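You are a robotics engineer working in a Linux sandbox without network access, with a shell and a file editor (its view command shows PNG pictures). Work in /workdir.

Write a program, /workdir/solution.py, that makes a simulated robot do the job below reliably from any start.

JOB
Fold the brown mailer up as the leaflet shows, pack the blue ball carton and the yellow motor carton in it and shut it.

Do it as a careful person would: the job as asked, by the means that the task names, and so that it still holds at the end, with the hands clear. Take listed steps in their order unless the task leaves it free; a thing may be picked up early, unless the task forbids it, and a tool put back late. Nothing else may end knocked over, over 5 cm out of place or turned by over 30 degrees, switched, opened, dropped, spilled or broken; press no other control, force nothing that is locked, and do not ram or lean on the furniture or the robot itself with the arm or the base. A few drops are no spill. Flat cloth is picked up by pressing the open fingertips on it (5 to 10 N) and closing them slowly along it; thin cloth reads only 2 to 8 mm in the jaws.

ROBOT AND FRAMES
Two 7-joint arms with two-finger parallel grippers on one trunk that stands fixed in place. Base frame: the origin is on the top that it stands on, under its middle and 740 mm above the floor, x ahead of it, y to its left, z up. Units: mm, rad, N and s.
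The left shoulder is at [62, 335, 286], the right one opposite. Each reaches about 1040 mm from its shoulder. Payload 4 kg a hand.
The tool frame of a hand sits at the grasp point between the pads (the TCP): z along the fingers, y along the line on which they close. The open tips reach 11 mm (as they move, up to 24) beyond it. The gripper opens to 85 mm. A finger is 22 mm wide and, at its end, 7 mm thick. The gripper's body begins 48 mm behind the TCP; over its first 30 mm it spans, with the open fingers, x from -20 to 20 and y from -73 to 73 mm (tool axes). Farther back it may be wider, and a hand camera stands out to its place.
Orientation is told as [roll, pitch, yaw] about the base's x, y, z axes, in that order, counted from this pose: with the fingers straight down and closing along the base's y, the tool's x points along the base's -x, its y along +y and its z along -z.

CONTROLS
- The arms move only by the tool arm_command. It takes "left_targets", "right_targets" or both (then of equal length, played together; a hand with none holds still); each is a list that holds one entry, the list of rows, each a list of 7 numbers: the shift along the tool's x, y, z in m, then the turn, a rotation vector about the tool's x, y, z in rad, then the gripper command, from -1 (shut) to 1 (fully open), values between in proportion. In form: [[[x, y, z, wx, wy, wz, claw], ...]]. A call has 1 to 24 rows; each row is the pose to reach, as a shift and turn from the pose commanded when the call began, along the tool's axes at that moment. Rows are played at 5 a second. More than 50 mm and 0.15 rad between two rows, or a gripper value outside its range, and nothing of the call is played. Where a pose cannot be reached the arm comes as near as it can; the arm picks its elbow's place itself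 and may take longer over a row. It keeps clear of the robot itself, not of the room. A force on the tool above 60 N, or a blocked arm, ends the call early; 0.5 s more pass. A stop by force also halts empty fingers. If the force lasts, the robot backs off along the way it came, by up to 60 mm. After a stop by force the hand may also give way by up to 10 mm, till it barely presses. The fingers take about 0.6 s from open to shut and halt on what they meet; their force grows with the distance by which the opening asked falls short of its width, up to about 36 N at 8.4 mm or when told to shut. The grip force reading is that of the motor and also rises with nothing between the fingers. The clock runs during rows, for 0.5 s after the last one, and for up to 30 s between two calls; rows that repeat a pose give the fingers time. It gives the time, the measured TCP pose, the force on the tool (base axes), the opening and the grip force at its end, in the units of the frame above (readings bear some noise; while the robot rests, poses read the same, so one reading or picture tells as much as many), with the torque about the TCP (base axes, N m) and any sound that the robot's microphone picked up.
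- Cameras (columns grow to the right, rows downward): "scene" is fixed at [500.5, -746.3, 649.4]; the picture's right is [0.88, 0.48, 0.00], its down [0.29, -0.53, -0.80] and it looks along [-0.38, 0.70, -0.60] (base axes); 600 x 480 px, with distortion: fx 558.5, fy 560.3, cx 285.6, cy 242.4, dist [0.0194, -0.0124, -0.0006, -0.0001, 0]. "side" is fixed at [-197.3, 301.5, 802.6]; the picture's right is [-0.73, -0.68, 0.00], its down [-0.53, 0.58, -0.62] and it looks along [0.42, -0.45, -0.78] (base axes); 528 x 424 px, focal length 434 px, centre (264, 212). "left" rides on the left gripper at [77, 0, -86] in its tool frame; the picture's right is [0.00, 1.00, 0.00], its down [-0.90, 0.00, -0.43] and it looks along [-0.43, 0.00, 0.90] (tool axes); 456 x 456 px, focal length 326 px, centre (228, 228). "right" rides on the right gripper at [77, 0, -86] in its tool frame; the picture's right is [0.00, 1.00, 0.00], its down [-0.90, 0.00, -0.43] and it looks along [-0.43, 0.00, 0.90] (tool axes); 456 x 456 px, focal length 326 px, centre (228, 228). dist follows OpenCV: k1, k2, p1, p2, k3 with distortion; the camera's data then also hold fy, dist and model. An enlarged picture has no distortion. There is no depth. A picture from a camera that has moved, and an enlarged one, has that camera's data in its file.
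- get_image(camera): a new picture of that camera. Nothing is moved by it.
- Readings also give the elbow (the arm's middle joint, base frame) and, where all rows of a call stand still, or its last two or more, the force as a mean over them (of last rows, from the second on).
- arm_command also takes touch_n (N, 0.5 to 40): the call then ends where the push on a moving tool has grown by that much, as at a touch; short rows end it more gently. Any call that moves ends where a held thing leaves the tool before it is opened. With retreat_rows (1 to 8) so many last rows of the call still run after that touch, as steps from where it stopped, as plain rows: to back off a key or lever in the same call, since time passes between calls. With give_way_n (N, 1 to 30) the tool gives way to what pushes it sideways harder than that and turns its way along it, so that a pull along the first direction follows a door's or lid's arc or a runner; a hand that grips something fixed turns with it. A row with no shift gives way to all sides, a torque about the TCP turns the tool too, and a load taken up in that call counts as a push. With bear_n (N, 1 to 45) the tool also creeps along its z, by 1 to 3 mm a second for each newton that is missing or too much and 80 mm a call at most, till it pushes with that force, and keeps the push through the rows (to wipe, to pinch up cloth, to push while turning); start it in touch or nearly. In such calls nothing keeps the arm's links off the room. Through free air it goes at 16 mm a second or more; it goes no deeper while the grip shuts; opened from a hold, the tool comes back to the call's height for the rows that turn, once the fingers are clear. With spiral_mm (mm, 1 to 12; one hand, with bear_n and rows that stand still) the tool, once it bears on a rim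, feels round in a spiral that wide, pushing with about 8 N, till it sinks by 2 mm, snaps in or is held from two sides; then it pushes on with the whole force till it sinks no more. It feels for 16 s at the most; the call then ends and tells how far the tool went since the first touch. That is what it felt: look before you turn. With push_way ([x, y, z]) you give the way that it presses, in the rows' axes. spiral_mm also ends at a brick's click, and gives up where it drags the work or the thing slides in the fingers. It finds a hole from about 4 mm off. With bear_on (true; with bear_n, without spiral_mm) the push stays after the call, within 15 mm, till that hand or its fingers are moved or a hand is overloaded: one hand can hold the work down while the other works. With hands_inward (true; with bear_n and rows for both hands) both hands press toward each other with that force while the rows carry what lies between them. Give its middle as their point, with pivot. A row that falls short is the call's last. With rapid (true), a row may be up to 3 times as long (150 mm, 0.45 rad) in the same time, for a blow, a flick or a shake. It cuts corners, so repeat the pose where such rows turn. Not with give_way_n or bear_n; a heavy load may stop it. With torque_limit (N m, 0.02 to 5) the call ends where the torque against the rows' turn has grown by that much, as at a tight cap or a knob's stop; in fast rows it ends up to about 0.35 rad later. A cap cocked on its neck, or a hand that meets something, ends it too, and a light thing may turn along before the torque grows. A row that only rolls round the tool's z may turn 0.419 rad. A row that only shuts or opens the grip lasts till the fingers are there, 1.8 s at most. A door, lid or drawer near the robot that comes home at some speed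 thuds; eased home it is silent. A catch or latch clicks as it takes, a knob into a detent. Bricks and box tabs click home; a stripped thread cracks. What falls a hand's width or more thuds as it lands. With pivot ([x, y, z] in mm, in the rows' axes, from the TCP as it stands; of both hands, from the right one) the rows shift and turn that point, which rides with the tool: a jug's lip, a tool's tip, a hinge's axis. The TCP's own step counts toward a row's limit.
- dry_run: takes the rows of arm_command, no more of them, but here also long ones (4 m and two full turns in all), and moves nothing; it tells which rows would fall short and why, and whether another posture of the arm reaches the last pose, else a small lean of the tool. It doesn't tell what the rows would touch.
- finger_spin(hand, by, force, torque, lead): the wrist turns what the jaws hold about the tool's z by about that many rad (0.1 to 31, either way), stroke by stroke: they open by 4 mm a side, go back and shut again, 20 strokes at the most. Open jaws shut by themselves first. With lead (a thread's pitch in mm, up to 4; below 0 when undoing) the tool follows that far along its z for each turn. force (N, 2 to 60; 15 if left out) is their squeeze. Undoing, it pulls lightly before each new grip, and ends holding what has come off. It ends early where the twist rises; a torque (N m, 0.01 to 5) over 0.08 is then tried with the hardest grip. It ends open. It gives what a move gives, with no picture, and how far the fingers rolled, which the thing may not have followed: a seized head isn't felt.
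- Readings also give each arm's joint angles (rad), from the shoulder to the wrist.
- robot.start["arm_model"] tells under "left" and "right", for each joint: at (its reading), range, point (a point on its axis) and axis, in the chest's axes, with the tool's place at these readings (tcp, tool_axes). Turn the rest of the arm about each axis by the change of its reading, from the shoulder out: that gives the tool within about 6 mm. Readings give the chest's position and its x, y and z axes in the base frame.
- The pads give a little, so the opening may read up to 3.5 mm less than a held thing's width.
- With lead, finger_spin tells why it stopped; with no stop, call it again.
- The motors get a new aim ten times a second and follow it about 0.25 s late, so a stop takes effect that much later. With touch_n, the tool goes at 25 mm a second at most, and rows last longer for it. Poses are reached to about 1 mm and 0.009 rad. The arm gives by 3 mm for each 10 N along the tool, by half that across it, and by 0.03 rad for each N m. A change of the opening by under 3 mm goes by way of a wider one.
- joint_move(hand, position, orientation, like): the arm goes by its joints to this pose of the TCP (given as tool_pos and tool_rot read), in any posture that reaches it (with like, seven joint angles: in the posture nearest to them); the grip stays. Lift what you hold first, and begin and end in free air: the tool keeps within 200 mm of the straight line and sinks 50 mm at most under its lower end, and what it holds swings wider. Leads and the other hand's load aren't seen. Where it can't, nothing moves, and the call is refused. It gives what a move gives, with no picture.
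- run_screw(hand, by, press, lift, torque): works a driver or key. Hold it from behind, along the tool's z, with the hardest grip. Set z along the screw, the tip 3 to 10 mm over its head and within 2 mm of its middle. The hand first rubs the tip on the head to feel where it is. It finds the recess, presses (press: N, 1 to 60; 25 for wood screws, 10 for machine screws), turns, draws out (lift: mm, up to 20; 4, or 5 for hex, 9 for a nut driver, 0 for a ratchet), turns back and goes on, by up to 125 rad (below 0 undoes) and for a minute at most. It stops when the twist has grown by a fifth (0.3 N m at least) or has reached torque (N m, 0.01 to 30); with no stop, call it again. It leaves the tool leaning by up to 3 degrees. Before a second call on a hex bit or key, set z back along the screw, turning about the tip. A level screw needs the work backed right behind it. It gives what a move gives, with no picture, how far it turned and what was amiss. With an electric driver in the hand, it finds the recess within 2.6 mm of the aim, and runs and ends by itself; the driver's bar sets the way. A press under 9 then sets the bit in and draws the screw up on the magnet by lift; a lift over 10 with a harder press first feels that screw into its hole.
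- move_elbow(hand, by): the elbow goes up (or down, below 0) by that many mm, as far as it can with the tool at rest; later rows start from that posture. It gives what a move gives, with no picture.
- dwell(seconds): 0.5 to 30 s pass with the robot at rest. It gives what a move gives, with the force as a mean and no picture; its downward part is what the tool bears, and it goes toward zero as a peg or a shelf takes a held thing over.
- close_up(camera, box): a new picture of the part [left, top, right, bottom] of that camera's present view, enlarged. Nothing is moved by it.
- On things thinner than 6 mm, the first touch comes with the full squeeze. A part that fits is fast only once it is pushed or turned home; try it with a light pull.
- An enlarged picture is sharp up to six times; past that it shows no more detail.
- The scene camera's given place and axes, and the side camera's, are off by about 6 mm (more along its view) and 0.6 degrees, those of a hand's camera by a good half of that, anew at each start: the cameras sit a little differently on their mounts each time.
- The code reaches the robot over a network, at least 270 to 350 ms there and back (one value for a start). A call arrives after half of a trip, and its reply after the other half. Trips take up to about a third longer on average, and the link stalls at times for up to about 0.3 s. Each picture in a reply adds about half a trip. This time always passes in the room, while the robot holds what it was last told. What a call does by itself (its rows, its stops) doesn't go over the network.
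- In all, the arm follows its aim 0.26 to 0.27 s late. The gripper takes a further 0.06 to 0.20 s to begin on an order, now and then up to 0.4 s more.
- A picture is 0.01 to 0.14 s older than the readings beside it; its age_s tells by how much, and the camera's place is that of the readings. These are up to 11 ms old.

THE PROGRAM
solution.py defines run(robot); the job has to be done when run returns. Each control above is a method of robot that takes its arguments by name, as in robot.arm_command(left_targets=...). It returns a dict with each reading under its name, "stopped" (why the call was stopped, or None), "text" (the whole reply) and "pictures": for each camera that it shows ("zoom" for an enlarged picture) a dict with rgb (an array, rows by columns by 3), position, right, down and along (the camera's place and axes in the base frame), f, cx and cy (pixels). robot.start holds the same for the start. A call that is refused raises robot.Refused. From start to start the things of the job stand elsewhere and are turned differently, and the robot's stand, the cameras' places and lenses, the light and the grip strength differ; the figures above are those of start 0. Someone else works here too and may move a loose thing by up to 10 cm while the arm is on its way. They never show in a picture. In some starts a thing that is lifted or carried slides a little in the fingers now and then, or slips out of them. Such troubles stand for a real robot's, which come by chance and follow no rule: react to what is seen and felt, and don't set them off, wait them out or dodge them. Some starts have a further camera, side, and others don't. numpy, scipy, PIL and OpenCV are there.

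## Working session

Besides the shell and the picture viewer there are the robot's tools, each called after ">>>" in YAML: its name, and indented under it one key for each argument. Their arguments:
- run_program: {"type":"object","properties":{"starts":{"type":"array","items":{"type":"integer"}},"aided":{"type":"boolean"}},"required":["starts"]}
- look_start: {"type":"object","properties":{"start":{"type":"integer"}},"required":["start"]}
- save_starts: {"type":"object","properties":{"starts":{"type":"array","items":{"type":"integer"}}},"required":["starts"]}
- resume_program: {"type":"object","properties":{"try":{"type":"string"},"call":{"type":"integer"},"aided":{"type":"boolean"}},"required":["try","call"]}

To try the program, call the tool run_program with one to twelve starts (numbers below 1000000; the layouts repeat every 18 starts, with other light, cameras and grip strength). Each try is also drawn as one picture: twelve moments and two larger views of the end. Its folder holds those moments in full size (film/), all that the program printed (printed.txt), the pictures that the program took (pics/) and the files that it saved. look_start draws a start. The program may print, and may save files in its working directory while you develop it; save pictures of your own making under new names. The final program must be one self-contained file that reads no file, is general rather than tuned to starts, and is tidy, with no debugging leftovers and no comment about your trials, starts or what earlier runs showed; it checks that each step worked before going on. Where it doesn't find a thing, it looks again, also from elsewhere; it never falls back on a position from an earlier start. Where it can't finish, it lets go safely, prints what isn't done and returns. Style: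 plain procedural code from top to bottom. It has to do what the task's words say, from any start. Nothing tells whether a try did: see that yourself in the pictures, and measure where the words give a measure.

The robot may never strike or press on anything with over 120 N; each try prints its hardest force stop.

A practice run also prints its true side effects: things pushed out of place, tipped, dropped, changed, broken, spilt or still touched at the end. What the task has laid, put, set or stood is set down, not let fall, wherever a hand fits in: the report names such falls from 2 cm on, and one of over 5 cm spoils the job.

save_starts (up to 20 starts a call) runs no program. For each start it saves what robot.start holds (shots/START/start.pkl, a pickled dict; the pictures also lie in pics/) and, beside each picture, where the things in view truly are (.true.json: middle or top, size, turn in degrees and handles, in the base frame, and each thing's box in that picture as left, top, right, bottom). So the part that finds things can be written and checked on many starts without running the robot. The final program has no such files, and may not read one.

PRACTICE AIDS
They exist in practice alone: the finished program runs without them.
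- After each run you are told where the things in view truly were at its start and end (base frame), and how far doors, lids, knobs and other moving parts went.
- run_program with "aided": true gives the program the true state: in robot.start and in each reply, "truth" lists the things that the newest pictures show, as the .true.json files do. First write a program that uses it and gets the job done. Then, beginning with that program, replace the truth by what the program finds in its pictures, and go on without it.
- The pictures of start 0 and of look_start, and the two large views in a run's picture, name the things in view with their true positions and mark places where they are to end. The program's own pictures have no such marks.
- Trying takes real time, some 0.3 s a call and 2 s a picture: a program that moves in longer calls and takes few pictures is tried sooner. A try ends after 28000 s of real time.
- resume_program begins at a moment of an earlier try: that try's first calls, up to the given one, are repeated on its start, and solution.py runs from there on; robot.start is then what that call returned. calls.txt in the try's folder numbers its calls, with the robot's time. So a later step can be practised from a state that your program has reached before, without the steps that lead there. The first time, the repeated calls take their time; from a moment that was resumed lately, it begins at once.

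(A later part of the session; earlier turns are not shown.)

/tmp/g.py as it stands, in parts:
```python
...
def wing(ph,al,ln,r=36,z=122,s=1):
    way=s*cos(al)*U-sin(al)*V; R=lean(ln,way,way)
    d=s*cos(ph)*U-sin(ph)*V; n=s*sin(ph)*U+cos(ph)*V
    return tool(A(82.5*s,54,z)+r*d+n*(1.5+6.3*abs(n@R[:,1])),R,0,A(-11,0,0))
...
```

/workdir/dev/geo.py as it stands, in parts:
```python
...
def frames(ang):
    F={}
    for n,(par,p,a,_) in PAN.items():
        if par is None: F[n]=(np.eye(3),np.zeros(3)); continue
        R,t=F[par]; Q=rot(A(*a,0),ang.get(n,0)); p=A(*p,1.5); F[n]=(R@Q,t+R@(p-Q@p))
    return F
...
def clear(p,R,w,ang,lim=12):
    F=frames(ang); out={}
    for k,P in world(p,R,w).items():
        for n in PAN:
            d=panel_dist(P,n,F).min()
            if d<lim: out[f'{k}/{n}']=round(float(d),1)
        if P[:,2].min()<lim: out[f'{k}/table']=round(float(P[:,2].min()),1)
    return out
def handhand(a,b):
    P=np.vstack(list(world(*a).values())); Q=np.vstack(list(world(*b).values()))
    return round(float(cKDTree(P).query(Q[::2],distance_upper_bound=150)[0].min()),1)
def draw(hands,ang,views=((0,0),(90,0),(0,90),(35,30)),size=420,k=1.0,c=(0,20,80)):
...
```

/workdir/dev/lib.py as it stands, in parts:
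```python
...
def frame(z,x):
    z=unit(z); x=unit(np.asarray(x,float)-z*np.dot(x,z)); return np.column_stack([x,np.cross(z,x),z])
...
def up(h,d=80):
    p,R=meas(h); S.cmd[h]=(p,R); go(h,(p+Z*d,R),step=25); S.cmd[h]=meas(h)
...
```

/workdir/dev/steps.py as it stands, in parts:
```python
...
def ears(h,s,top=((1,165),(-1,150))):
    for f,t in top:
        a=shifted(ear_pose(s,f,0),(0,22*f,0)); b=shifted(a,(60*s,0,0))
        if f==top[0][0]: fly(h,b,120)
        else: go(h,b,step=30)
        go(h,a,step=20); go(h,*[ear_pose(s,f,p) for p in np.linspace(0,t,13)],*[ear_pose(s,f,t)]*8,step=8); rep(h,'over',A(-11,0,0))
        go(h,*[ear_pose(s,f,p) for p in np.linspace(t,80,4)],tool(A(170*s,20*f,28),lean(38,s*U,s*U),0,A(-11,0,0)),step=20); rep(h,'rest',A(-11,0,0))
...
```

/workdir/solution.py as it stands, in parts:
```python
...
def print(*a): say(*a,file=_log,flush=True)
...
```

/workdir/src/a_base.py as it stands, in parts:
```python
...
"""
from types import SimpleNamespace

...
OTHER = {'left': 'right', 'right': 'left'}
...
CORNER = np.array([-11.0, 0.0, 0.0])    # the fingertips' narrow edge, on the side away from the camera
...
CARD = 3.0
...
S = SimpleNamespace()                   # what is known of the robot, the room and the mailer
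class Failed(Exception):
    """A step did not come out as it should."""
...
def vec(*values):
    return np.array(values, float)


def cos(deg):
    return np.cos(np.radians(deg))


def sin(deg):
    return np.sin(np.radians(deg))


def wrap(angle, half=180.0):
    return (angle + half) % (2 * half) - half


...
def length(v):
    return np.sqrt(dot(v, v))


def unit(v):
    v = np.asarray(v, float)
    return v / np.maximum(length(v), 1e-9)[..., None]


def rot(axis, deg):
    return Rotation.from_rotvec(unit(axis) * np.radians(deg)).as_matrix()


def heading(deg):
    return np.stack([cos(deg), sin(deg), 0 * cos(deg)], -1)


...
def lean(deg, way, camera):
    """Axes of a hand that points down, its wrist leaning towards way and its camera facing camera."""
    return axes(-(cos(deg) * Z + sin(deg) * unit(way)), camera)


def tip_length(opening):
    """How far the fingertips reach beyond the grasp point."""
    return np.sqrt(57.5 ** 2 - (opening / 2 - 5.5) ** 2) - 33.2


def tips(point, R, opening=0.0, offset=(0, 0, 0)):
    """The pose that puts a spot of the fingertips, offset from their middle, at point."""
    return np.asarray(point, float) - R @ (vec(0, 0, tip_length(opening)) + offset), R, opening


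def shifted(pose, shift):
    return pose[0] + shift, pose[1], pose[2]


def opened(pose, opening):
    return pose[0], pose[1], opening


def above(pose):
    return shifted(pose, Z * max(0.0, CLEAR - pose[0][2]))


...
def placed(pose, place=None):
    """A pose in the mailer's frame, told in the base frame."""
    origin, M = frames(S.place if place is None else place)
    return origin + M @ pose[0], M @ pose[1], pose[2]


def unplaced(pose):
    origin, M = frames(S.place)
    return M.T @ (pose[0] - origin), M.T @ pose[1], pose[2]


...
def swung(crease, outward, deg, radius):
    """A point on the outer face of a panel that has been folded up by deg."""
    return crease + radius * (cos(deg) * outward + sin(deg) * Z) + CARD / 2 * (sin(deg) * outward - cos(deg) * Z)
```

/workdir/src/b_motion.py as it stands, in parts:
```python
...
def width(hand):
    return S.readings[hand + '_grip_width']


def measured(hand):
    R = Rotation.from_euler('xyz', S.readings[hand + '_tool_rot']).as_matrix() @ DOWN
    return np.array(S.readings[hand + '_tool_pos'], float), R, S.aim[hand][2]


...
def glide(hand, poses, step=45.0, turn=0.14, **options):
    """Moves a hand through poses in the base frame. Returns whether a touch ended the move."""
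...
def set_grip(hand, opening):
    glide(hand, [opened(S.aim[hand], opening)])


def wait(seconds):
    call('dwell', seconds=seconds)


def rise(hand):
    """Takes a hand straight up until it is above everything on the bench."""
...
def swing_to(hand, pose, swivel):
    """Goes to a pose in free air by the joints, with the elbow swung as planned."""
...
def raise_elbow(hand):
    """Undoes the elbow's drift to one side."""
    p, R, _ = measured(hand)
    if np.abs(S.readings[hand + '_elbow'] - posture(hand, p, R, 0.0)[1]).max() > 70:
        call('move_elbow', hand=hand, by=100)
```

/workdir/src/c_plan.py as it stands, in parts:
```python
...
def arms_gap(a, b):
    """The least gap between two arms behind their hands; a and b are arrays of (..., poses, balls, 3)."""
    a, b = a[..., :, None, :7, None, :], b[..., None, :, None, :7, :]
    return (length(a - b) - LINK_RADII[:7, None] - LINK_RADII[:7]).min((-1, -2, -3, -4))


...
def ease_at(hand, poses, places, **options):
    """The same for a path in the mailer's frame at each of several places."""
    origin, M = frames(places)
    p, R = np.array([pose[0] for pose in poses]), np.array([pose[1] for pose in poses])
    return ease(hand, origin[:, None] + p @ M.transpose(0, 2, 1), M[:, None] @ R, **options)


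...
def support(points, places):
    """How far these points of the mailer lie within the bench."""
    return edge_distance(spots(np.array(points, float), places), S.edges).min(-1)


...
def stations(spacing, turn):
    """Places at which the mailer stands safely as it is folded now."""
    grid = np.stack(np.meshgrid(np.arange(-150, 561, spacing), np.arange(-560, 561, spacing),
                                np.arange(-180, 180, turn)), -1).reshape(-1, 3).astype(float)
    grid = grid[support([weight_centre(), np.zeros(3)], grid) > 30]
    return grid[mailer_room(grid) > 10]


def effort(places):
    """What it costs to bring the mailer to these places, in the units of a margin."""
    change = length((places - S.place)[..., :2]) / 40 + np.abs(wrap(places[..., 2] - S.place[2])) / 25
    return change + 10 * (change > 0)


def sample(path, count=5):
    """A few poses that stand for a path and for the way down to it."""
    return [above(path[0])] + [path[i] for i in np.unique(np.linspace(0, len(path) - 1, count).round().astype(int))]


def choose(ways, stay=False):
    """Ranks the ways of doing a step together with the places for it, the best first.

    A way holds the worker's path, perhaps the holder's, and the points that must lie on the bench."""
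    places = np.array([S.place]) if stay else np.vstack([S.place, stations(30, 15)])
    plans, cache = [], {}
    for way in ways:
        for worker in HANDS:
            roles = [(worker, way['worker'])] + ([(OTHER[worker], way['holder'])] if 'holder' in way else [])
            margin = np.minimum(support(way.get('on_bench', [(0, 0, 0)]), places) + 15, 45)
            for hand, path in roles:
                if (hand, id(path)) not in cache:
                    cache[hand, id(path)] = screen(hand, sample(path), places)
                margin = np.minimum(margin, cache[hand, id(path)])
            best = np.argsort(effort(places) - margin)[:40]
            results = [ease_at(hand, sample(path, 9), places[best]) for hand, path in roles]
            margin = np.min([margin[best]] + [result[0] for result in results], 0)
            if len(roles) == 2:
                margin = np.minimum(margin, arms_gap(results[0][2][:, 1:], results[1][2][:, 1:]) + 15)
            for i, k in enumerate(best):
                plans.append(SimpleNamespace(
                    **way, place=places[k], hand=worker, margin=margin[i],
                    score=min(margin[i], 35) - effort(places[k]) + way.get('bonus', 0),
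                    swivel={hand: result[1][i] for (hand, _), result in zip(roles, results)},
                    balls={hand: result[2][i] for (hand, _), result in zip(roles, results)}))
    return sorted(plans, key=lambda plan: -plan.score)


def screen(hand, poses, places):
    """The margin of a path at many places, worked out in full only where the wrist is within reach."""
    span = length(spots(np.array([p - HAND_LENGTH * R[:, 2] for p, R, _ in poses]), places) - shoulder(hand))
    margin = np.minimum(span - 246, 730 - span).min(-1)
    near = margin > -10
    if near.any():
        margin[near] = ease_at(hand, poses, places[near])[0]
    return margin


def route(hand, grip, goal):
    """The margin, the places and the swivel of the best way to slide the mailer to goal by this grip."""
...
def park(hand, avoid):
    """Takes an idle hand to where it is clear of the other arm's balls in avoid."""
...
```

```bash
cd /workdir; python3 - <<'EOF'
import re
s=open('src/c_plan.py').read()
a=s.index('def choose('); b=s.index('def screen(')
new='''def way_of(side=0, on_bench=((0, 0, 0),), **parts):
    """A way to do a step: for each of its parts, the paths to pick from. The holder does those named hold."""
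    return SimpleNamespace(side=side, on_bench=on_bench, parts=parts)


def choose(ways, places):
    """Ranks the ways of doing a step together with the hands and the places for it, the best first."""
    plans = []
    for way, worker in product(ways, HANDS):
        hands = {name: OTHER[worker] if name.startswith('hold') else worker for name in way.parts}
        margin = np.minimum(support(way.on_bench, places) + 15, 45)
        for name, paths in way.parts.items():
            live = margin >= min(-10, margin.max())
            margin[live] = np.minimum(margin[live], np.max(
                [screen(hands[name], sample(path), places[live]) for path in paths.values()], 0))
        for k in np.argsort(effort(places) - np.minimum(margin, 35))[:12]:
            plans.append(detailed(way, hands, places[k], margin[k]))
    return sorted(plans, key=lambda plan: -plan.score)


def detailed(way, hands, place, margin):
    """Picks the path and the elbow's swivel for each part of a way at one place."""
    plan = SimpleNamespace(way=way, side=way.side, place=place, hand=hands, key={}, path={}, swivel={}, balls={})
    for name in sorted(way.parts, key=lambda name: name.startswith('hold')):
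        others = [balls[1:] for part, balls in plan.balls.items() if hands[part] != hands[name]]
        options = []
        for key, path in way.parts[name].items():
            (room,), (swivel,), (balls,) = ease_at(hands[name], sample(path, 9), [place])
            room = min([room] + [arms_gap(balls[1:], other) + 15 for other in others])
            options.append((min(room, 30) + 10 * ((hands[name], key) == (S.holder, S.grip)), room, key, swivel, balls))
        _, room, plan.key[name], plan.swivel[name], plan.balls[name] = max(options, key=lambda option: option[0])
        plan.path[name] = way.parts[name][plan.key[name]]
        margin = min(margin, room)
    plan.margin, plan.score = margin, min(margin, 35) - effort(place)
    return plan


'''
s=s[:a]+new+s[b:]
open('src/c_plan.py','w').write(s)
s=open('src/a_base.py').read()
s=s.replace("from types import SimpleNamespace","from itertools import product\nfrom types import SimpleNamespace")
open('src/a_base.py','w').write(s)
EOF
cat > src/e_hold.py <<'EOF'


# ---------------------------------------------------------------- holding and placing the mailer

def front_grip(u, tilt, camera):
    """A pinch on the front wall; tilt leans the wrist towards +u, and camera is the side that the camera faces."""
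    return tips(vec(u, -54, 27), lean(tilt, U, camera * U))


GRIPS = {(u * s, tilt * s, camera): front_grip(u * s, tilt * s, camera)
         for u, tilt in ((58, 10), (48, 24), (30, 0)) for s in (1, -1) for camera in (1, -1)}


def grips_opposite(s):
    return {key: [grip] for key, grip in GRIPS.items() if key[0] * s < -40}


def tilted(grip, roll, pitch=0.0):
    """The grip with the mailer's side at +u raised by roll and its lid raised by pitch."""
    T, foot = rot(V, -roll) @ rot(U, pitch), vec(-93 * np.sign(roll), -54, 0)
    return foot + T @ (grip[0] - foot) + Z, T @ grip[1], grip[2]


def apart(a, b):
    return length((a - b)[:2]) + 2 * abs(wrap(a[2] - b[2]))


def approach(hand, pose, swivel, balls):
    """Brings a hand down to a pose in the mailer's frame. A mailer that nobody holds is looked at first."""
    if S.holder is None:
        park(OTHER[hand], balls)
    rise(hand)
    swing_to(hand, above(placed(pose)), swivel)
    if S.holder is None:
        expected = S.place
        look()
        if apart(expected, S.place) > 40:
            raise Failed('the mailer has been moved')
    work(hand, [above(pose), pose])
    S.aim[hand] = measured(hand)


def enter(plan, part):
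    """Brings the hand for a part of the plan to the start of its path, and returns that hand and that path."""
    approach(plan.hand[part], plan.path[part][0], plan.swivel[part], plan.balls[part])
    return plan.hand[part], plan.path[part]


def pinch(hand, grip, depth, opening):
    """Lowers the open fingers over an upright panel and shuts them on it."""
    if work(hand, [opened(grip, opening)], step=depth / 8, touch_n=12):
        raise Failed('the fingers came down on the card')
    S.holder = hand
    work(hand, [opened(grip, 18), grip, grip, grip])
    check_pinch(hand)


def check_pinch(hand):
    if not 0.8 < width(hand) < 7:
        raise Failed('the card is not between the fingers')


def take_hold(hand, key, swivel, balls):
    if (hand, key) != (S.holder, S.grip):
        let_go()
        approach(hand, opened(shifted(GRIPS[key], 50 * Z), 34), swivel, balls)
        pinch(hand, GRIPS[key], 50, 34)
        S.grip = key


def hold_front(plan):
    take_hold(plan.hand['hold'], plan.key['hold'], plan.swivel['hold'], plan.balls['hold'])
    return plan.hand['hold'], GRIPS[plan.key['hold']]


def let_go(opening=30.0):
    hand, S.holder, S.grip = S.holder, None, None
    if hand:
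        if S.aim[hand][2] < opening and width(hand) > 0.8:
            set_grip(hand, opening)
        glide(hand, [shifted(S.aim[hand], 50 * Z)], step=20)
        rise(hand)


def pressing(u, v, R, opening=0.0):
    """The pose with the lowest corner of the fingertips a little above a spot of the flat card."""
    down = R.T @ -Z
    corner = vec(11 * np.clip(down[0] * 50, -1, 1), (opening / 2 + 3.3) * np.clip(down[1] * 50, -1, 1), -3)
    return tips(vec(u, v, 13), R, opening, corner + 3 * unit(down * vec(0, 1, 1)))


def hold_down(plan, part, force):
    """The holder presses the flat card on the bench and keeps pressing."""
    let_go()
    hand, path = enter(plan, part)
    if not work(hand, [shifted(path[0], -16 * Z)], step=2, touch_n=2):
        raise Failed('the holding hand met nothing')
    S.holder = hand
    glide(hand, [S.aim[hand]] * 3, bear_n=force, bear_on=True, push_way=(S.aim[hand][1].T @ -Z).tolist())


def slide(goal, wish):
    """Slides the mailer to goal by its front wall, if possible in the wished grip. Returns whether a way was found."""
    ends = np.array([S.place, goal])
    options = {(hand, key): min(ease_at(hand, [above(grip), grip], ends)[0].min(), 25)
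               + 10 * ((hand, key) == wish) + 10 * ((hand, key) == (S.holder, S.grip))
               for hand in HANDS for key, grip in GRIPS.items()}
    for hand, key in sorted(options, key=options.get, reverse=True)[:8]:
        margin, places, swivel = route(hand, GRIPS[key], goal)
        if margin > 5:
            break
    else:
        return False
    balls = ease_at(hand, [GRIPS[key]], places, swivels=(swivel,))[2][:, 0]
    if S.holder == hand:
        park(OTHER[hand], balls)
    take_hold(hand, key, swivel, balls)
    places = places + np.linspace(1, 0, len(places))[:, None] * wrap(S.place - places[0])
    for part in np.array_split(places[1:], 1 + int(apart(places[0], places[-1]) / 200)):
        glide(hand, [placed(shifted(GRIPS[key], Z), place) for place in part], step=25)
        S.place = part[-1]
        check_pinch(hand)
        raise_elbow(hand)
    work(hand, [GRIPS[key]])
    look()
    return True


def arrange(ways):
    """Picks a way to do a step, and first slides the mailer if there is a better place for it."""
    plan = choose(ways, np.array([S.place]))[0]
    if plan.margin < 20 and S.folds.get('front', 0) > 60:
        for other in choose(ways, stations(30, 15))[:10]:
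            if other.score <= plan.score:
                break
            if slide(other.place, (other.hand.get('hold'), other.key.get('hold'))):
                plan = other
                break
    if plan.margin < -15:
        raise Failed('the arms cannot reach the mailer as this step needs')
    return plan
EOF
cat > src/f_steps.py <<'EOF'


# ---------------------------------------------------------------- the walls

def lifting(u, deg, overlap):
    """Upright shut fingers with their narrow side against the edge of the front wall as it rises."""
    radius = 60.5 - overlap
    return tips(vec(u, -54 - radius * cos(deg), radius * sin(deg) - 0.5), lean(0, -V, -V), 0.0, CORNER)


def ploughing(u, f, deg, radius, tilt=38.0, turn=0.0):
    """Leaning shut fingers under the front wall (f = -1) or the back wall (f = 1) as it is folded by deg."""
    way = f * cos(turn) * V + sin(turn) * U
    return tips(swung(vec(u, 54 * f, CARD / 2), f * V, deg, radius), lean(tilt, way, way), 0.0, CORNER)


def front_path(u, tilt, turn):
    rising = [lifting(u, *at) for at in ((0, 8), (5, 8), (12, 8), (22, 8), (30, 7), (45, 6), (60, 5), (70, 4))]
    return ([shifted(lifting(u, 0, -9.5), 9 * Z), lifting(u, 0, -4.5)] + rising + [lifting(u, 70, -12), lifting(u, 15, -25)]
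            + [ploughing(u, -1, deg, radius, tilt, turn) for deg, radius in [(12, 80)] + [(d, 50) for d in range(18, 147, 8)]])


def raise_front():
    """Lifts the front wall by its edge, then folds it well past upright so that it stays up."""
    holds = {(turn, camera): [pressing(0, 30, lean(25, heading(90 + turn), camera * V), 80)]
             for turn in (0, 35, -35) for camera in (1, -1)}
    paths = {(u, turn): front_path(u, 35, turn) for u, turn in ((30, 0), (-30, 0), (30, 30), (-30, -30))}
    plan = arrange([way_of(on_bench=[(0, -105, 0)], hold=holds, work=paths)])
    hold_down(plan, 'hold', 35)
    hand, path = enter(plan, 'work')
    work(hand, path[1:10], step=2.5)
    work(hand, path[10:14], step=10)
    work(hand, path[14:], step=8)
    wait(4)
    work(hand, path[:20:-1] + [shifted(path[20], -30 * V)], step=12)
    rise(hand)
    let_go()
    confirm({'front': 85})


def back_path(turn):
    R = ploughing(0, 1, 0, 0, turn=turn)[1]
    spiral = ((20, 15, 198), (20, 30, 195), (20, 45, 192), (0, 60, 188), (0, 80, 175), (-20, 95, 150), (-20, 98, 120),
              (-20, 98, 80), (-20, 100, 50), (-20, 115, 50), (-20, 130, 50), (-20, 140, 50), (-20, 146, 50))
    return lambda s: ([tips(vec(35 * s, v, z), R, 0.0, CORNER) for v, z in ((305, 30), (254, 16))]
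                      + [ploughing(u * s, 1, deg, radius, turn=turn) for u, deg, radius in spiral])


def raise_back():
    """Tips the blank so that a finger gets under the lid, then folds the back wall well past upright."""
    plan = arrange([way_of(
        s, [(-150 * s, -10, 0), (0, 54, 0)],
        work={turn: back_path(turn * s)(s) for turn in (0, 25)},
        hold={key: [grip, tilted(grip, 25 * s, 14)] for key, grip in GRIPS.items() if abs(key[0]) < 50},
        hold_side={(turn, camera): [pressing(-150 * s, -10, lean(30, -s * cos(turn) * U - sin(turn) * V, camera * V))]
                   for turn in (0, 30) for camera in (1, -1)}) for s in (1, -1)])
    holder, grip = hold_front(plan)
    work(holder, [tilted(grip, 0, 14), tilted(grip, 25 * plan.side, 14)], step=10)
    check_pinch(holder)
    hand, path = enter(plan, 'work')
    work(hand, path[1:2], step=15)
    work(holder, [tilted(grip, 0, 14), tilted(grip, 0, 5)], step=10, turn=0.08)
    let_go()
    S.folds['back'] = 5
    S.holder = hand
    approach(holder, plan.path['hold_side'][0], plan.swivel['hold_side'], None)
    bear_down(holder, plan.path['hold_side'][0], 25)
    work(hand, path[2:], step=12)
    wait(6)
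    work(hand, path[:9:-1] + [shifted(path[10], 90 * V)], step=12)
    rise(hand)
    let_go()
    confirm({'back': 84})


def sweeping(s, f, crease, radius, gain, deg):
    """Leaning shut fingers on the outer face of an ear or wing with an upright crease, as it is folded by deg."""
    turn = -5 + min(deg, 150) * gain
    way = s * cos(turn) * U - f * sin(turn) * V
    R, face = lean(38, way, way), s * sin(deg) * U + f * cos(deg) * V
    point = crease + radius * (s * cos(deg) * U - f * sin(deg) * V) + face * (CARD / 2 + 6.3 * abs(face @ R[:, 1]))
    return tips(point, R, 0.0, CORNER)


def sweep_path(s, f, crease, radius, gain, most):
    arc = [sweeping(s, f, crease, radius, gain, deg) for deg in np.linspace(0, most, 13)]
    behind = shifted(arc[0], 22 * f * V)
    return [shifted(behind, 60 * s * U), behind] + arc


def sweep(hand, path, s, seconds):
    """Folds an ear or wing far past square, so that it springs back to square, and leaves it."""
    work(hand, path[:2], step=25)
    work(hand, path[2:], step=9)
    wait(seconds)
    work(hand, [path[12], path[10], path[8], shifted(path[8], 70 * s * U)], step=20)


def ear_paths(s):
    return (sweep_path(s, 1, vec(90.2 * s, 54, 28), 33, 0.28, 165),
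            sweep_path(s, -1, vec(90.2 * s, -54, 28), 33, 0.16, 150))


def fold_ears():
    """Folds in the two ears of one side."""
    sides = [s for s in (1, -1) if not (folded(('back ear', s)) and folded(('front ear', s)))]
    plan = arrange([way_of(s, work={0: sum(ear_paths(s), [])}, hold=grips_opposite(s)) for s in sides])
    hold_front(plan)
    hand, _ = enter(plan, 'work')
    for path in ear_paths(plan.side):
        sweep(hand, path, plan.side, 2)
    rise(hand)
    confirm({('back ear', plan.side): 86, ('front ear', plan.side): 82})


def nudge_path(u, turn):
    arc = [ploughing(u, 1, deg, 50, turn=turn) for deg in (70, 95, 80)]
    away = shifted(arc[0], 30 * V)
    return [away] + arc + [away]


def side_pose(s, point, opening, tilt, finger):
    """A hand at a side wall; point is the outer face of its inner finger (-1) or the pad of its outer finger (1)."""
    R = lean(tilt, s * U, -V)
    outward = np.sign(R[:, 1] @ (s * U))
    return tips(point, R, opening, outward * finger * (opening / 2 + 6.3 * (finger < 0)) * V)


def side_paths(s):
    """The paths that get under a side wall, raise it, and roll its inner part over the ears."""
    crease = vec(93 * s, -8, CARD / 2)
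    under = [side_pose(s, vec(238 * s, -8, 25), 0, 25, -1), side_pose(s, vec(203 * s, -8, 12), 0, 38, -1)]
    rising = [side_pose(s, swung(crease, s * U, deg, radius), opening, 38, -1) for deg, radius, opening in
              ((25, 106, 0), (50, 104, 0), (70, 100, 0), (70, 100, 28), (70, 100, 55), (85, 98, 55))]
    rolling = [side_pose(s, vec(u * s, -8, z), opening, tilt, 1) for u, z, opening, tilt in
               ((115, 52, 55, 38), (97, 42, 55, 38), (96, 36, 48, 20), (95, 32, 38, 0), (95, 20, 36, 0),
                (95, 13, 30, 0), (95, 12, 20, 0))]
    return under, rising, rolling


def lock_side(hand, s, height):
    """Squeezes the rolled wall, drags its tabs down to their slots and presses them home."""
    grip = side_pose(s, vec(94.5 * s, -8, height), 9, 0, 1)
    work(hand, [opened(grip, 20), opened(grip, 12), opened(grip, 6), opened(grip, 0), opened(grip, 0)], step=3)
    work(hand, [opened(grip, 7)] * 3 + [opened(shifted(grip, max(5 - height, -12) * Z), 7)], step=2)
    work(hand, [opened(grip, 7), opened(grip, 40)], step=4)
    top = tips(vec(88 * s, -8, 57), grip[1])
    work(hand, [opened(shifted(top, 25 * Z), 40), shifted(top, 25 * Z), shifted(top, 25 * Z), shifted(top, 14 * Z)], step=20)
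    work(hand, [top, top], step=3)
    work(hand, [shifted(top, 25 * Z)], step=10)


def roll_side():
    """Raises one side wall and rolls it over the ears until its tabs click into their slots."""
    sides = [s for s in (1, -1) if s not in S.locked]
    ways = []
    for s in sides:
        holds = {key: path + [tilted(path[0], 12 * s)] for key, path in grips_opposite(s).items()}
        ways.append(way_of(s, [(0, 0, 0), (-93 * s, -20, 0)], work={0: sum(side_paths(s), [])}, hold=holds))
        if not S.locked:
            ways[-1].parts['nudge'] = {turn: nudge_path(30 * s, turn * s) for turn in (0, 30, 55)}
    plan = arrange(ways)
    s, clicks = plan.side, S.clicks
    holder, grip = hold_front(plan)
    if not S.locked:
        hand, path = enter(plan, 'nudge')
        work(hand, path[1:3], step=6)
        work(hand, path[3:4], step=2)
        work(hand, path[4:], step=20)
    under, rising, rolling = side_paths(s)
    hand, _ = enter(plan, 'work')
    work(holder, [tilted(grip, 12 * s)], step=10, turn=0.08)
    check_pinch(holder)
    work(hand, under[1:], step=15)
    work(holder, [grip], step=10, turn=0.08)
    work(hand, rising, step=11)
    work(hand, rolling[:4], step=6, turn=0.07)
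    work(hand, rolling[4:], step=3)
    lock_side(hand, s, 12)
    rise(hand)
    if S.clicks == clicks:
        look()
        raise Failed('the tabs of a side wall did not click home')
    S.locked.append(s)
    confirm({('outer', s): 90, ('top', s): 85, ('inner', s): 95})


# ---------------------------------------------------------------- the lid

LID_HINGE = vec(0, 60, 62)
FLAP_HINGE = vec(0, 62, 166.3)


def wing_path(s):
    return sweep_path(s, 1, vec(82.5 * s, 61, 122), 36, 0.35, 160)


def lid_grip(u, height, tilt, camera):
    return tips(vec(u, FLAP_HINGE[1], height), lean(tilt, U, camera * U))


def over_lid(grip):
    """The open hand above the upright lid, which leans back a little."""
    return opened(shifted(grip, (250 - grip[0][2]) * Z + 10 * V), 64)


def pinch_lid(plan, part):
    hand, (_, grip, *_) = enter(plan, part)
    if work(hand, [opened(shifted(grip, 10 * V), 64)], step=8, touch_n=12):
        raise Failed('the fingers came down on the flap')
    work(hand, [opened(shifted(grip, 10 * V), 30), opened(grip, 15), grip, grip, grip], step=4)
    check_pinch(hand)
    return hand


def fold_wing():
    """One hand holds the lid by its top while the other folds a wing."""
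    ways = []
    for s in (s for s in (1, -1) if not folded(('wing', s))):
        grips = {(tilt, camera): lid_grip(0, 152, -s * tilt, camera) for tilt in (0, 12) for camera in (1, -1)}
        ways.append(way_of(s, work={0: wing_path(s)}, hold_lid={key: [over_lid(grip), grip] for key, grip in grips.items()}))
    plan = arrange(ways)
    let_go()
    S.holder = pinch_lid(plan, 'hold_lid')
    hand, path = enter(plan, 'work')
    sweep(hand, path, plan.side, 5)
    rise(hand)
    let_go(50)
    confirm({('wing', plan.side): 95})


def bending(camera, deg):
    """The pinch on the flap with the flap bent forward by deg."""
    (p, R, _), T = lid_grip(0, 175, 0, camera), rot(U, deg)
    return FLAP_HINGE + T @ (p - FLAP_HINGE), T @ R, 0.0


def on_lid(deg, along):
    """A point of the lid once it has come down by deg from upright, and the way that its outer face looks."""
    return LID_HINGE + along * (cos(deg) * Z - sin(deg) * V), cos(deg) * V + sin(deg) * Z


def touching(point, face, finger, opening, tilt, camera):
    """An open hand whose front (-1) or rear (1) fingertip touches the card at point."""
    R = lean(tilt, -V, camera * U)
    return tips(point + (CARD / 2 + 3.15) * face, R, opening, vec(0, finger * np.sign(R[1, 1]) * (opening / 2 + 3.15), -3.15))


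def tuck_path(camera):
    """The front finger leads the flap's edge in behind the front wall; then the rear finger takes the lid down."""
    path = []
    for lid, flap, opening, tilt in ((-6, 15, 30, 15), (-6, 45, 30, 15), (12, 47, 35, 15), (30, 50, 45, 15), (45, 58, 45, 22),
                                     (52, 68, 45, 30), (55, 82, 45, 30), (56, 97, 45, 30), (58, 108, 45, 30), (63, 108, 45, 30)):
        point, face = on_lid(lid + flap, 42)
        path.append(touching(point - LID_HINGE + on_lid(lid, 104.3)[0], face, -1, opening, tilt, camera))
    return path + [touching(*on_lid(lid, along), 1, opening, tilt, camera) for lid, along, opening, tilt in
                   ((66, 64, 50, 22), (68, 62, 70, 12), (80, 62, 72, 8), (90, 62, 72, 8), (94, 62, 72, 8))]


def shut_lid():
    """With one finger behind the mailer, the other hand bends the flap, tucks it in and presses the lid down."""
    backs = {turn: ploughing(0, 1, 84, 34, 45, turn) for turn in (0, 30, -30)}
    plan = arrange([way_of(
        bend={camera: [over_lid(bending(camera, 0))] + [bending(camera, deg) for deg in range(0, 71, 10)] for camera in (1, -1)},
        tuck={camera: tuck_path(camera) for camera in (1, -1)},
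        hold_back={turn: [shifted(pose, 45 * V), pose] for turn, pose in backs.items()})])
    let_go()
    holder, path = enter(plan, 'hold_back')
    S.holder = holder
    work(holder, [shifted(path[1], 8 * V)], step=15)
    work(holder, path[1:], step=3)
    hand, path = pinch_lid(plan, 'bend'), plan.path['bend']
    work(hand, path[2:], step=10, turn=0.09)
    wait(5)
    work(hand, [path[7], path[6], path[5], opened(path[5], 30)], step=10, turn=0.09)
    work(hand, [opened(shifted(path[5], -70 * path[5][1][:, 2]), 30)], step=15)
    hand, path = enter(plan, 'tuck')
    for pose in path[1:]:
        work(hand, [pose], step=6, turn=0.07)
    wait(5)
    work(hand, [shifted(path[-1], 60 * Z)], step=8)
    rise(hand)
    work(holder, plan.path['hold_back'][:1], step=15)
    let_go()
    confirm({'lid': 95, 'flap': 90})
EOF
python3 - <<'EOF'
s=open('/workdir/src/e_hold.py').read()
a=s.index('def hold_down('); b=s.index('def slide(')
s=s[:a]+'''def bear_down(hand, pose, force):
    """A hand that stands at a pressing pose presses the card on the bench and keeps pressing."""
    if not work(hand, [shifted(pose, -16 * Z)], step=2, touch_n=2):
        raise Failed('the holding hand met nothing')
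    S.holder = hand
    glide(hand, [S.aim[hand]] * 3, bear_n=force, bear_on=True, push_way=(S.aim[hand][1].T @ -Z).tolist())


'''+s[b:]
open('/workdir/src/e_hold.py','w').write(s)
s=open('/workdir/src/f_steps.py').read()
s=s.replace("""    hold_down(plan, 'hold', 35)
""","""    holder, path = enter(plan, 'hold')
    bear_down(holder, path[0], 35)
""")
open('/workdir/src/f_steps.py','w').write(s)
EOF
df -h /workdir | tail -1; grep -n "grip_width\|pinch" runs/020_start8/printed.txt runs/023_start8/printed.txt runs/017_start8/printed.txt | head; grep -o "w [0-9.]* q" runs/023_start8/log.txt | sort | uniq -c
```

```text
/dev/vda        252G  1.6G   80G   2% /
runs/023_start8/printed.txt:1:#6 pinch 2.7 l [-62 -53  27] [ 0.2 -0.  -0.4] -be=-9 back=84 +be=-9 front=90 [251, -195, 2] -106.0  
runs/017_start8/printed.txt:1:#8 pinch 2.9 l [ 27 -54  22] [-0.8 -0.3  0. ] front=98 [261, -198, 2] 85.0  
     15 w 0.0 q
      1 w 0.1 q
      2 w 2.7 q
      1 w 2.8 q
      1 w 21.7 q
      1 w 3.2 q
      1 w 38.2 q
      2 w 39.7 q
      2 w 45.6 q
      1 w 48.8 q
      1 w 55.0 q
      1 w 56.2 q
      1 w 56.8 q
      1 w 9.2 q
```

```bash
cd /workdir; cat > dev/aid.py <<'EOF'


# ================================================================ development overlay
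import pickle, time, sys, traceback
np.set_printoptions(suppress=True, precision=1, linewidth=220)
_log = open('log.txt', 'w'); _T = {}; _N = [0, time.time(), 0]; _call = call
def log(*a): print(*a, file=_log, flush=True)
_NAMES = {'front wall': 'front', 'back wall': 'back', 'lid': 'lid', 'tuck flap': 'flap'}
for _w, _s in (('right', 1), ('left', -1)):
    for _a, _b in (('front ear',) * 2, ('back ear',) * 2, ('outer wall', 'outer'), ('wall top', 'top'), ('inner wall', 'inner'), ('lid wing', 'wing')):
        _NAMES[f'{_w} {_a}'] = (_b, _s)
def _note(r):
    for t in r.get('truth') or []: _T[t['name'].replace('brown mailer ', '')] = t
def _short(k): return k if isinstance(k, str) else '+-'[k[1] < 0] + ''.join(w[0] for w in k[0].split())
def true_folds(): return {k: _T[n]['now'] for n, k in _NAMES.items() if n in _T}
def true_place():
    t = _T.get('brown mailer'); return None if t is None else vec(*t['centre'][:2], t['yaw'])
def state():
    if 'brown mailer' not in _T: return ''
    t = _T['brown mailer']
    return ' '.join(f'{_short(k)}={a:.0f}' for k, a in true_folds().items() if abs(a) >= 2) + f' @{t["centre"][0]:.0f},{t["centre"][1]:.0f},{t["yaw"]:.0f}' + (f' tilt{t["tilt"]}' if t['tilt'] else '')
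def call(control, **kw):
    try: r = _call(control, **kw)
    except S.robot.Refused as e:
        _N[0] += 1; log(f'#{_N[0]} REFUSED {control} {kw.get("hand")} {str(e)[:300]}'); raise
    _N[0] += 1; _note(r)
    h = kw.get('hand') or ('left' if 'left_targets' in kw else 'right' if 'right_targets' in kw else None)
    who = [f.name for f in traceback.extract_stack()[-7:-1] if f.name not in ('glide', 'work', '<module>', 'run')]
    line = f'#{_N[0]} {time.time()-_N[1]:.0f}/{S.readings["time_s"]:.0f} {control[:5]} {">".join(who[-3:])}'
    if h and hasattr(S, 'place'):
        p, R, _ = unplaced(measured(h)); M = frames(S.place)[1]
        line += f' {h[0]} tip{(p + R[:, 2] * tip_length(width(h))).round().astype(int)} F{M.T @ S.readings[h + "_contact_force"]} w{width(h)} q{np.array(S.readings[h + "_joint angles"])}'
    extra = [l[:260] for l in r['text'].split('\n') if l and not l.startswith(('left_', 'right_', 'time_s', 'chest', 'left joints', 'right joints', 'stopped in'))]
    if control not in ('get_image', 'close_up'): log(line, state(), (r.get('stopped') or '')[:90], extra or '')
    return r
def keep(tag, pictures, **more):
    _N[2] += 1
    pics = {c: {**p, 'rgb': cv2.imencode('.png', p['rgb'])[1]} for c, p in pictures.items()}
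    pickle.dump(dict(tag=tag, pictures=pics, truth=dict(_T), true_folds=true_folds(), true_place=true_place(), n=_N[0],
                     readings={k: v for k, v in S.readings.items() if k not in ('pictures', 'truth', 'text')},
                     S={k: v for k, v in vars(S).items() if k not in ('robot', 'readings')}, **more), open(f'look{_N[2]:03}.pkl', 'wb'))
_choose = choose
def choose(ways, places):
    t = time.time(); plans = _choose(ways, places); p = plans[0]
    log(f'  choose {len(places)} {time.time()-t:.1f}s', p.place, 'side', p.side, f'margin {p.margin:.0f}', p.hand, p.key, {k: float(v) for k, v in p.swivel.items()})
    return plans
def begin(robot):
    S.robot, S.readings, S.clicks, S.holder, S.grip, S.locked = robot, dict(robot.start), 0, None, None, []
    S.aim = {h: (0, 0, 0.0) for h in HANDS}
    S.aim = {h: opened(measured(h), 0.0 if width(h) < 4 else min(85.0, width(h))) for h in HANDS}
    _note(robot.start)
def report(tag): print(f'#{_N[0]} t={S.readings["time_s"]:.0f} rt={time.time()-_N[1]:.0f}', tag, state()); log('==', tag)
EOF
cat > dev/truthlook.py <<'EOF'
def look(unsure=()):
    pics = {c: call('get_image', camera=c)['pictures'][c] for c in ('left', 'right', 'scene')}
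    keep(traceback.extract_stack()[-2].name, pics, unsure=unsure)
    S.place = true_place(); S.folds = {**getattr(S, 'folds', {}), **true_folds()}
def folded(name): return S.folds.get(name, 0) > 60
def confirm(expected):
    S.folds.update(expected); look(list(expected))
    if not all(folded(n) for n in expected): raise Failed(f'not folded {list(expected)}')
def room8():
    S.walls = [(V, 430), (-U, 500)]; S.edges = S.walls + [(U, 360), (-V, 830)]
    S.blocks = {'leaflet': (vec(-190, -250, 85), vec(210, 97, 265)), 'tray': (vec(45, 150, 72), vec(65, 85, 25))}
EOF
cat > dev/x1.py <<'EOF'
def run(robot):
    begin(robot); room8(); S.place = vec(292, -86, -150); S.folds = {}
    S.holder = 'right'; let_go(); look(); S.locked = [1, -1]; report('start')
    for step in (fold_wing, fold_wing, shut_lid):
        step(); report(step.__name__)
EOF
cat > dev/build.sh <<'EOF'
#!/bin/sh
cd /workdir; cat src/*.py "$@" > solution.py; python3 -m py_compile solution.py
EOF
sh dev/build.sh dev/aid.py dev/truthlook.py dev/x1.py
cat > dev/t1.py <<'EOF'
import sys,time; sys.path.insert(0,'/workdir/dev')
import geo, os
os.chdir('/tmp'); exec(open('/workdir/solution.py').read())
ang={'front':88,'back':84,**{k+n:90 for k in ('fear','bear','outer','top','inner') for n in '+-'},'wing+':95,'wing-':95}
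back={t:ploughing(0,1,84,34,45,t) for t in (0,30)}
for t in back: print('back',t,geo.clear(*back[t],{**ang,'lid':0}))
for cam in (1,):
    for d in (0,30,70): print('bend',d,geo.clear(*bending(cam,d),{**ang,'lid':5,'flap':d}),[geo.handhand(bending(cam,d),b) for b in back.values()])
    print('over',[geo.handhand(opened(shifted(bending(cam,0),10*V),64),b) for b in back.values()])
    st=[(-6,45),(-6,45),(12,47),(30,50),(45,58),(52,68),(55,82),(56,97),(58,108),(63,108),(66,104),(68,102),(80,96),(90,88),(90,88)]
    for pose,(a,p) in zip(tuck_path(cam),st):
        print(a,p,geo.clear(*pose,{**ang,'lid':a+6,'flap':p},lim=7),[geo.handhand(pose,b) for b in back.values()])
ims=[geo.draw([tuck_path(1)[i],back[0]],{**ang,'lid':st[i][0]+6,'flap':st[i][1]},views=((90,0),),size=400,k=1.2,c=(0,20,130)) for i in (1,4,7,9,11,13)]
cv2.imwrite('/tmp/a.png',np.vstack([np.hstack(ims[:3]),np.hstack(ims[3:])]))
EOF
python3 dev/t1.py; python3 -c "
import json,glob
for f in glob.glob('/workdir/runs/031_start8/pics/*.json')[:1]: print(open(f).read()[:300])"
```

```text
back 0 {'pad/back': 0.0, 'finger/back': 6.5}
back 30 {'pad/back': -1.2, 'finger/back': -0.9, 'knuckle/back': 10.8, 'knuckle/lid': 7.6, 'body/lid': 11.6}
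bend 0 {'pad/lid': 8.5, 'pad/flap': -1.2, 'finger/flap': 3.7, 'knuckle/flap': -1.3} [42.9, 40.4]
bend 30 {'pad/lid': 8.0, 'pad/flap': -1.1, 'finger/flap': 3.6, 'knuckle/flap': -1.3} [48.5, 45.1]
bend 70 {'pad/lid': 7.4, 'pad/flap': -1.1, 'finger/flap': 3.7, 'knuckle/flap': -1.3} [49.1, 43.6]
over [18.2, 19.3]
-6 45 {} [48.0, 48.4]
-6 45 {'pad/flap': -1.4, 'finger/flap': -1.0} [53.8, 52.6]
12 47 {'pad/flap': -1.4, 'finger/flap': -0.7} [73.7, 68.9]
30 50 {'pad/flap': -1.3, 'finger/flap': 1.3} [81.3, 73.6]
45 58 {'pad/flap': -0.5, 'finger/flap': 4.3} [96.5, 87.2]
52 68 {'pad/lid': 4.4, 'pad/flap': 0.0, 'finger/flap': 6.0} [104.5, 94.6]
55 82 {'pad/lid': -0.5, 'pad/flap': -0.6, 'finger/flap': 7.0} [101.9, 92.3]
56 97 {'pad/lid': -1.3, 'pad/flap': -0.9, 'finger/lid': 6.1} [91.4, 83.9]
58 108 {'pad/lid': -1.2, 'pad/flap': -1.0, 'finger/lid': 6.2} [82.4, 74.8]
63 108 {'pad/lid': -1.4, 'pad/flap': -0.9, 'finger/front': 4.2, 'finger/lid': 4.0} [79.4, 72.2]
66 104 {'pad/front': 6.5, 'pad/lid': -1.4, 'pad/flap': 2.0} [75.6, 68.7]
68 102 {'pad/lid': -1.5, 'finger/lid': 7.0} [72.5, 62.3]
80 96 {'pad/lid': -1.0, 'finger/lid': 6.6} [68.2, 65.0]
90 88 {'pad/lid': -0.6, 'finger/lid': 6.2} [62.8, 60.4]
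90 88 {'pad/lid': -1.0, 'finger/lid': 1.9} [60.6, 58.2]
{"position": [297.4, -832.5, 627.9], "right": [0.9859, 0.1673, 0.0], "down": [0.1012, -0.5965, -0.7962], "along": [-0.1332, 0.785, -0.605], "f": 880.9, "cx": 179.4, "cy": 223.5, "age_s": 0.042}
```

View /tmp/a.png

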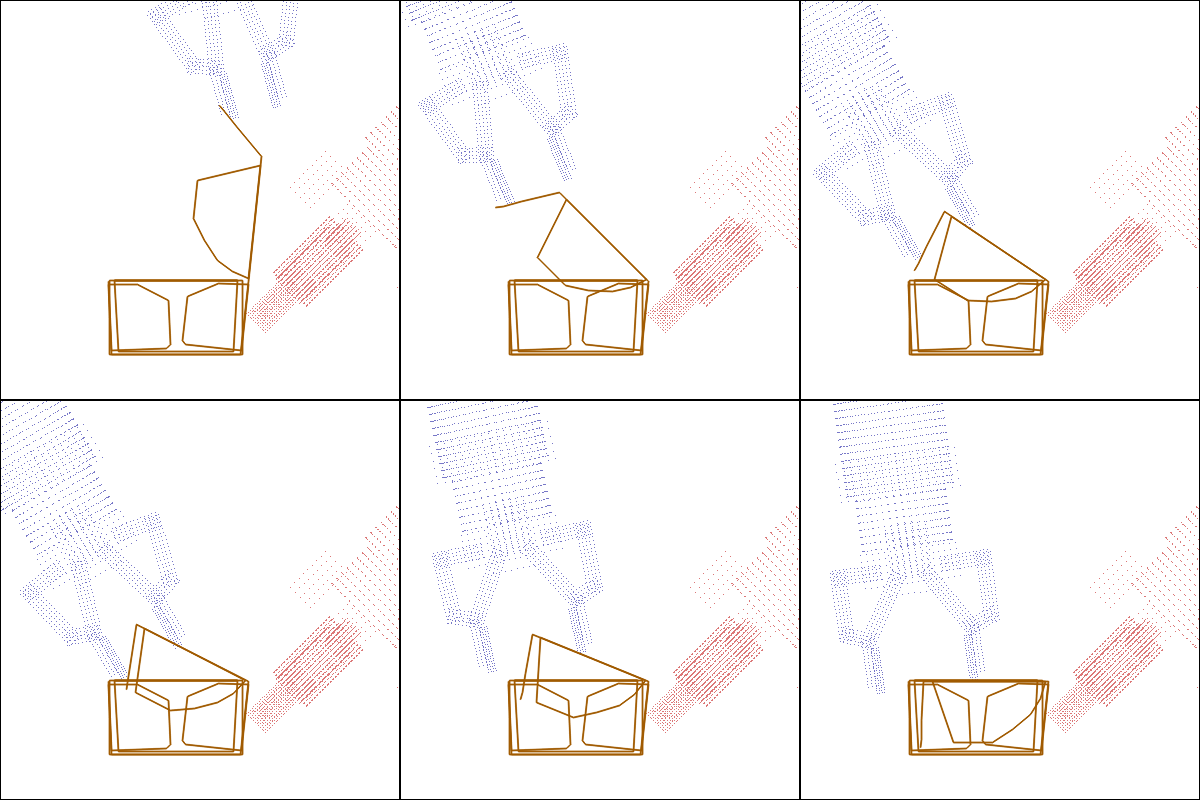

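```bash
cd /workdir; sed -i 's/(52, 68, 45, 30), (55, 82, 45, 30), (56, 97, 45, 30), (58, 108, 45, 30), (63, 108, 45, 30)/(51, 68, 45, 32), (54, 82, 45, 36), (55, 97, 45, 36), (57, 108, 45, 34), (63, 108, 45, 31)/' src/f_steps.py; sh dev/build.sh dev/aid.py dev/truthlook.py dev/x1.py
cat > dev/t2.py <<'EOF'
import sys,time,os
os.chdir('/tmp'); exec(open('/workdir/solution.py').read())
room8(); S.place=vec(292,-86,-150); S.holder=S.grip=None; S.locked=[1,-1]
S.folds={'front':88,'back':84,**{(k,s):90 for k in ('front ear','back ear','outer','top','inner') for s in (1,-1)}}
class Stop(Exception): pass
def arrange(ways):
    for pl in (np.array([S.place]),stations(30,15)):
        t=time.time(); P=_choose(ways,pl); p=P[0]
        print(len(pl),f'{time.time()-t:.1f}s',p.place,p.side,round(p.margin),p.hand,p.key,p.swivel)
    t=time.time(); print('route',[(h,k,round(route(h,GRIPS[k],p.place)[0])) for h in HANDS for k in list(GRIPS)[:3]],time.time()-t)
    S.place=p.place; raise Stop
for f,up in ((fold_wing,{('wing',1):95}),(fold_wing,{('wing',-1):95}),(shut_lid,{})):
    try: f()
    except Stop: S.folds.update(up)
EOF
python3 dev/t2.py
```

```text
1 0.0s [ 292.  -86. -150.] -1 -41 {'work': 'left', 'hold_lid': 'right'} {'work': 0, 'hold_lid': (0, -1)} {'work': np.float64(0.0), 'hold_lid': np.float64(0.0)}
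3443 0.7s [ 300.  -80. -135.] -1 37 {'work': 'left', 'hold_lid': 'right'} {'work': 0, 'hold_lid': (0, -1)} {'work': np.float64(0.0), 'hold_lid': np.float64(0.0)}
route [('left', (58, 10, 1), 45), ('left', (58, 10, -1), 45), ('left', (-58, -10, 1), 45), ('right', (58, 10, 1), 2), ('right', (58, 10, -1), 2), ('right', (-58, -10, 1), 27)] 0.2969472408294678
1 0.0s [ 300.  -80. -135.] -1 37 {'work': 'left', 'hold_lid': 'right'} {'work': 0, 'hold_lid': (0, -1)} {'work': np.float64(0.0), 'hold_lid': np.float64(0.0)}
3623 0.4s [ 300.  -80. -135.] -1 37 {'work': 'left', 'hold_lid': 'right'} {'work': 0, 'hold_lid': (0, -1)} {'work': np.float64(0.0), 'hold_lid': np.float64(0.0)}
route [('left', (58, 10, 1), 45), ('left', (58, 10, -1), 45), ('left', (-58, -10, 1), 45), ('right', (58, 10, 1), 2), ('right', (58, 10, -1), 2), ('right', (-58, -10, 1), 27)] 0.3008284568786621
1 0.0s [ 300.  -80. -135.] 0 -13 {'bend': 'left', 'tuck': 'left', 'hold_back': 'right'} {'bend': 1, 'tuck': 1, 'hold_back': 0} {'bend': np.float64(0.0), 'tuck': np.float64(0.0), 'hold_back': np.float64(0.0)}
3818 0.8s [ 300. -140. -135.] 0 40 {'bend': 'left', 'tuck': 'left', 'hold_back': 'right'} {'bend': 1, 'tuck': 1, 'hold_back': 0} {'bend': np.float64(20.0), 'tuck': np.float64(0.0), 'hold_back': np.float64(0.0)}
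route [('left', (58, 10, 1), 43), ('left', (58, 10, -1), 43), ('left', (-58, -10, 1), 45), ('right', (58, 10, 1), -45), ('right', (58, 10, -1), -45), ('right', (-58, -10, 1), 26)] 0.3139650821685791
```

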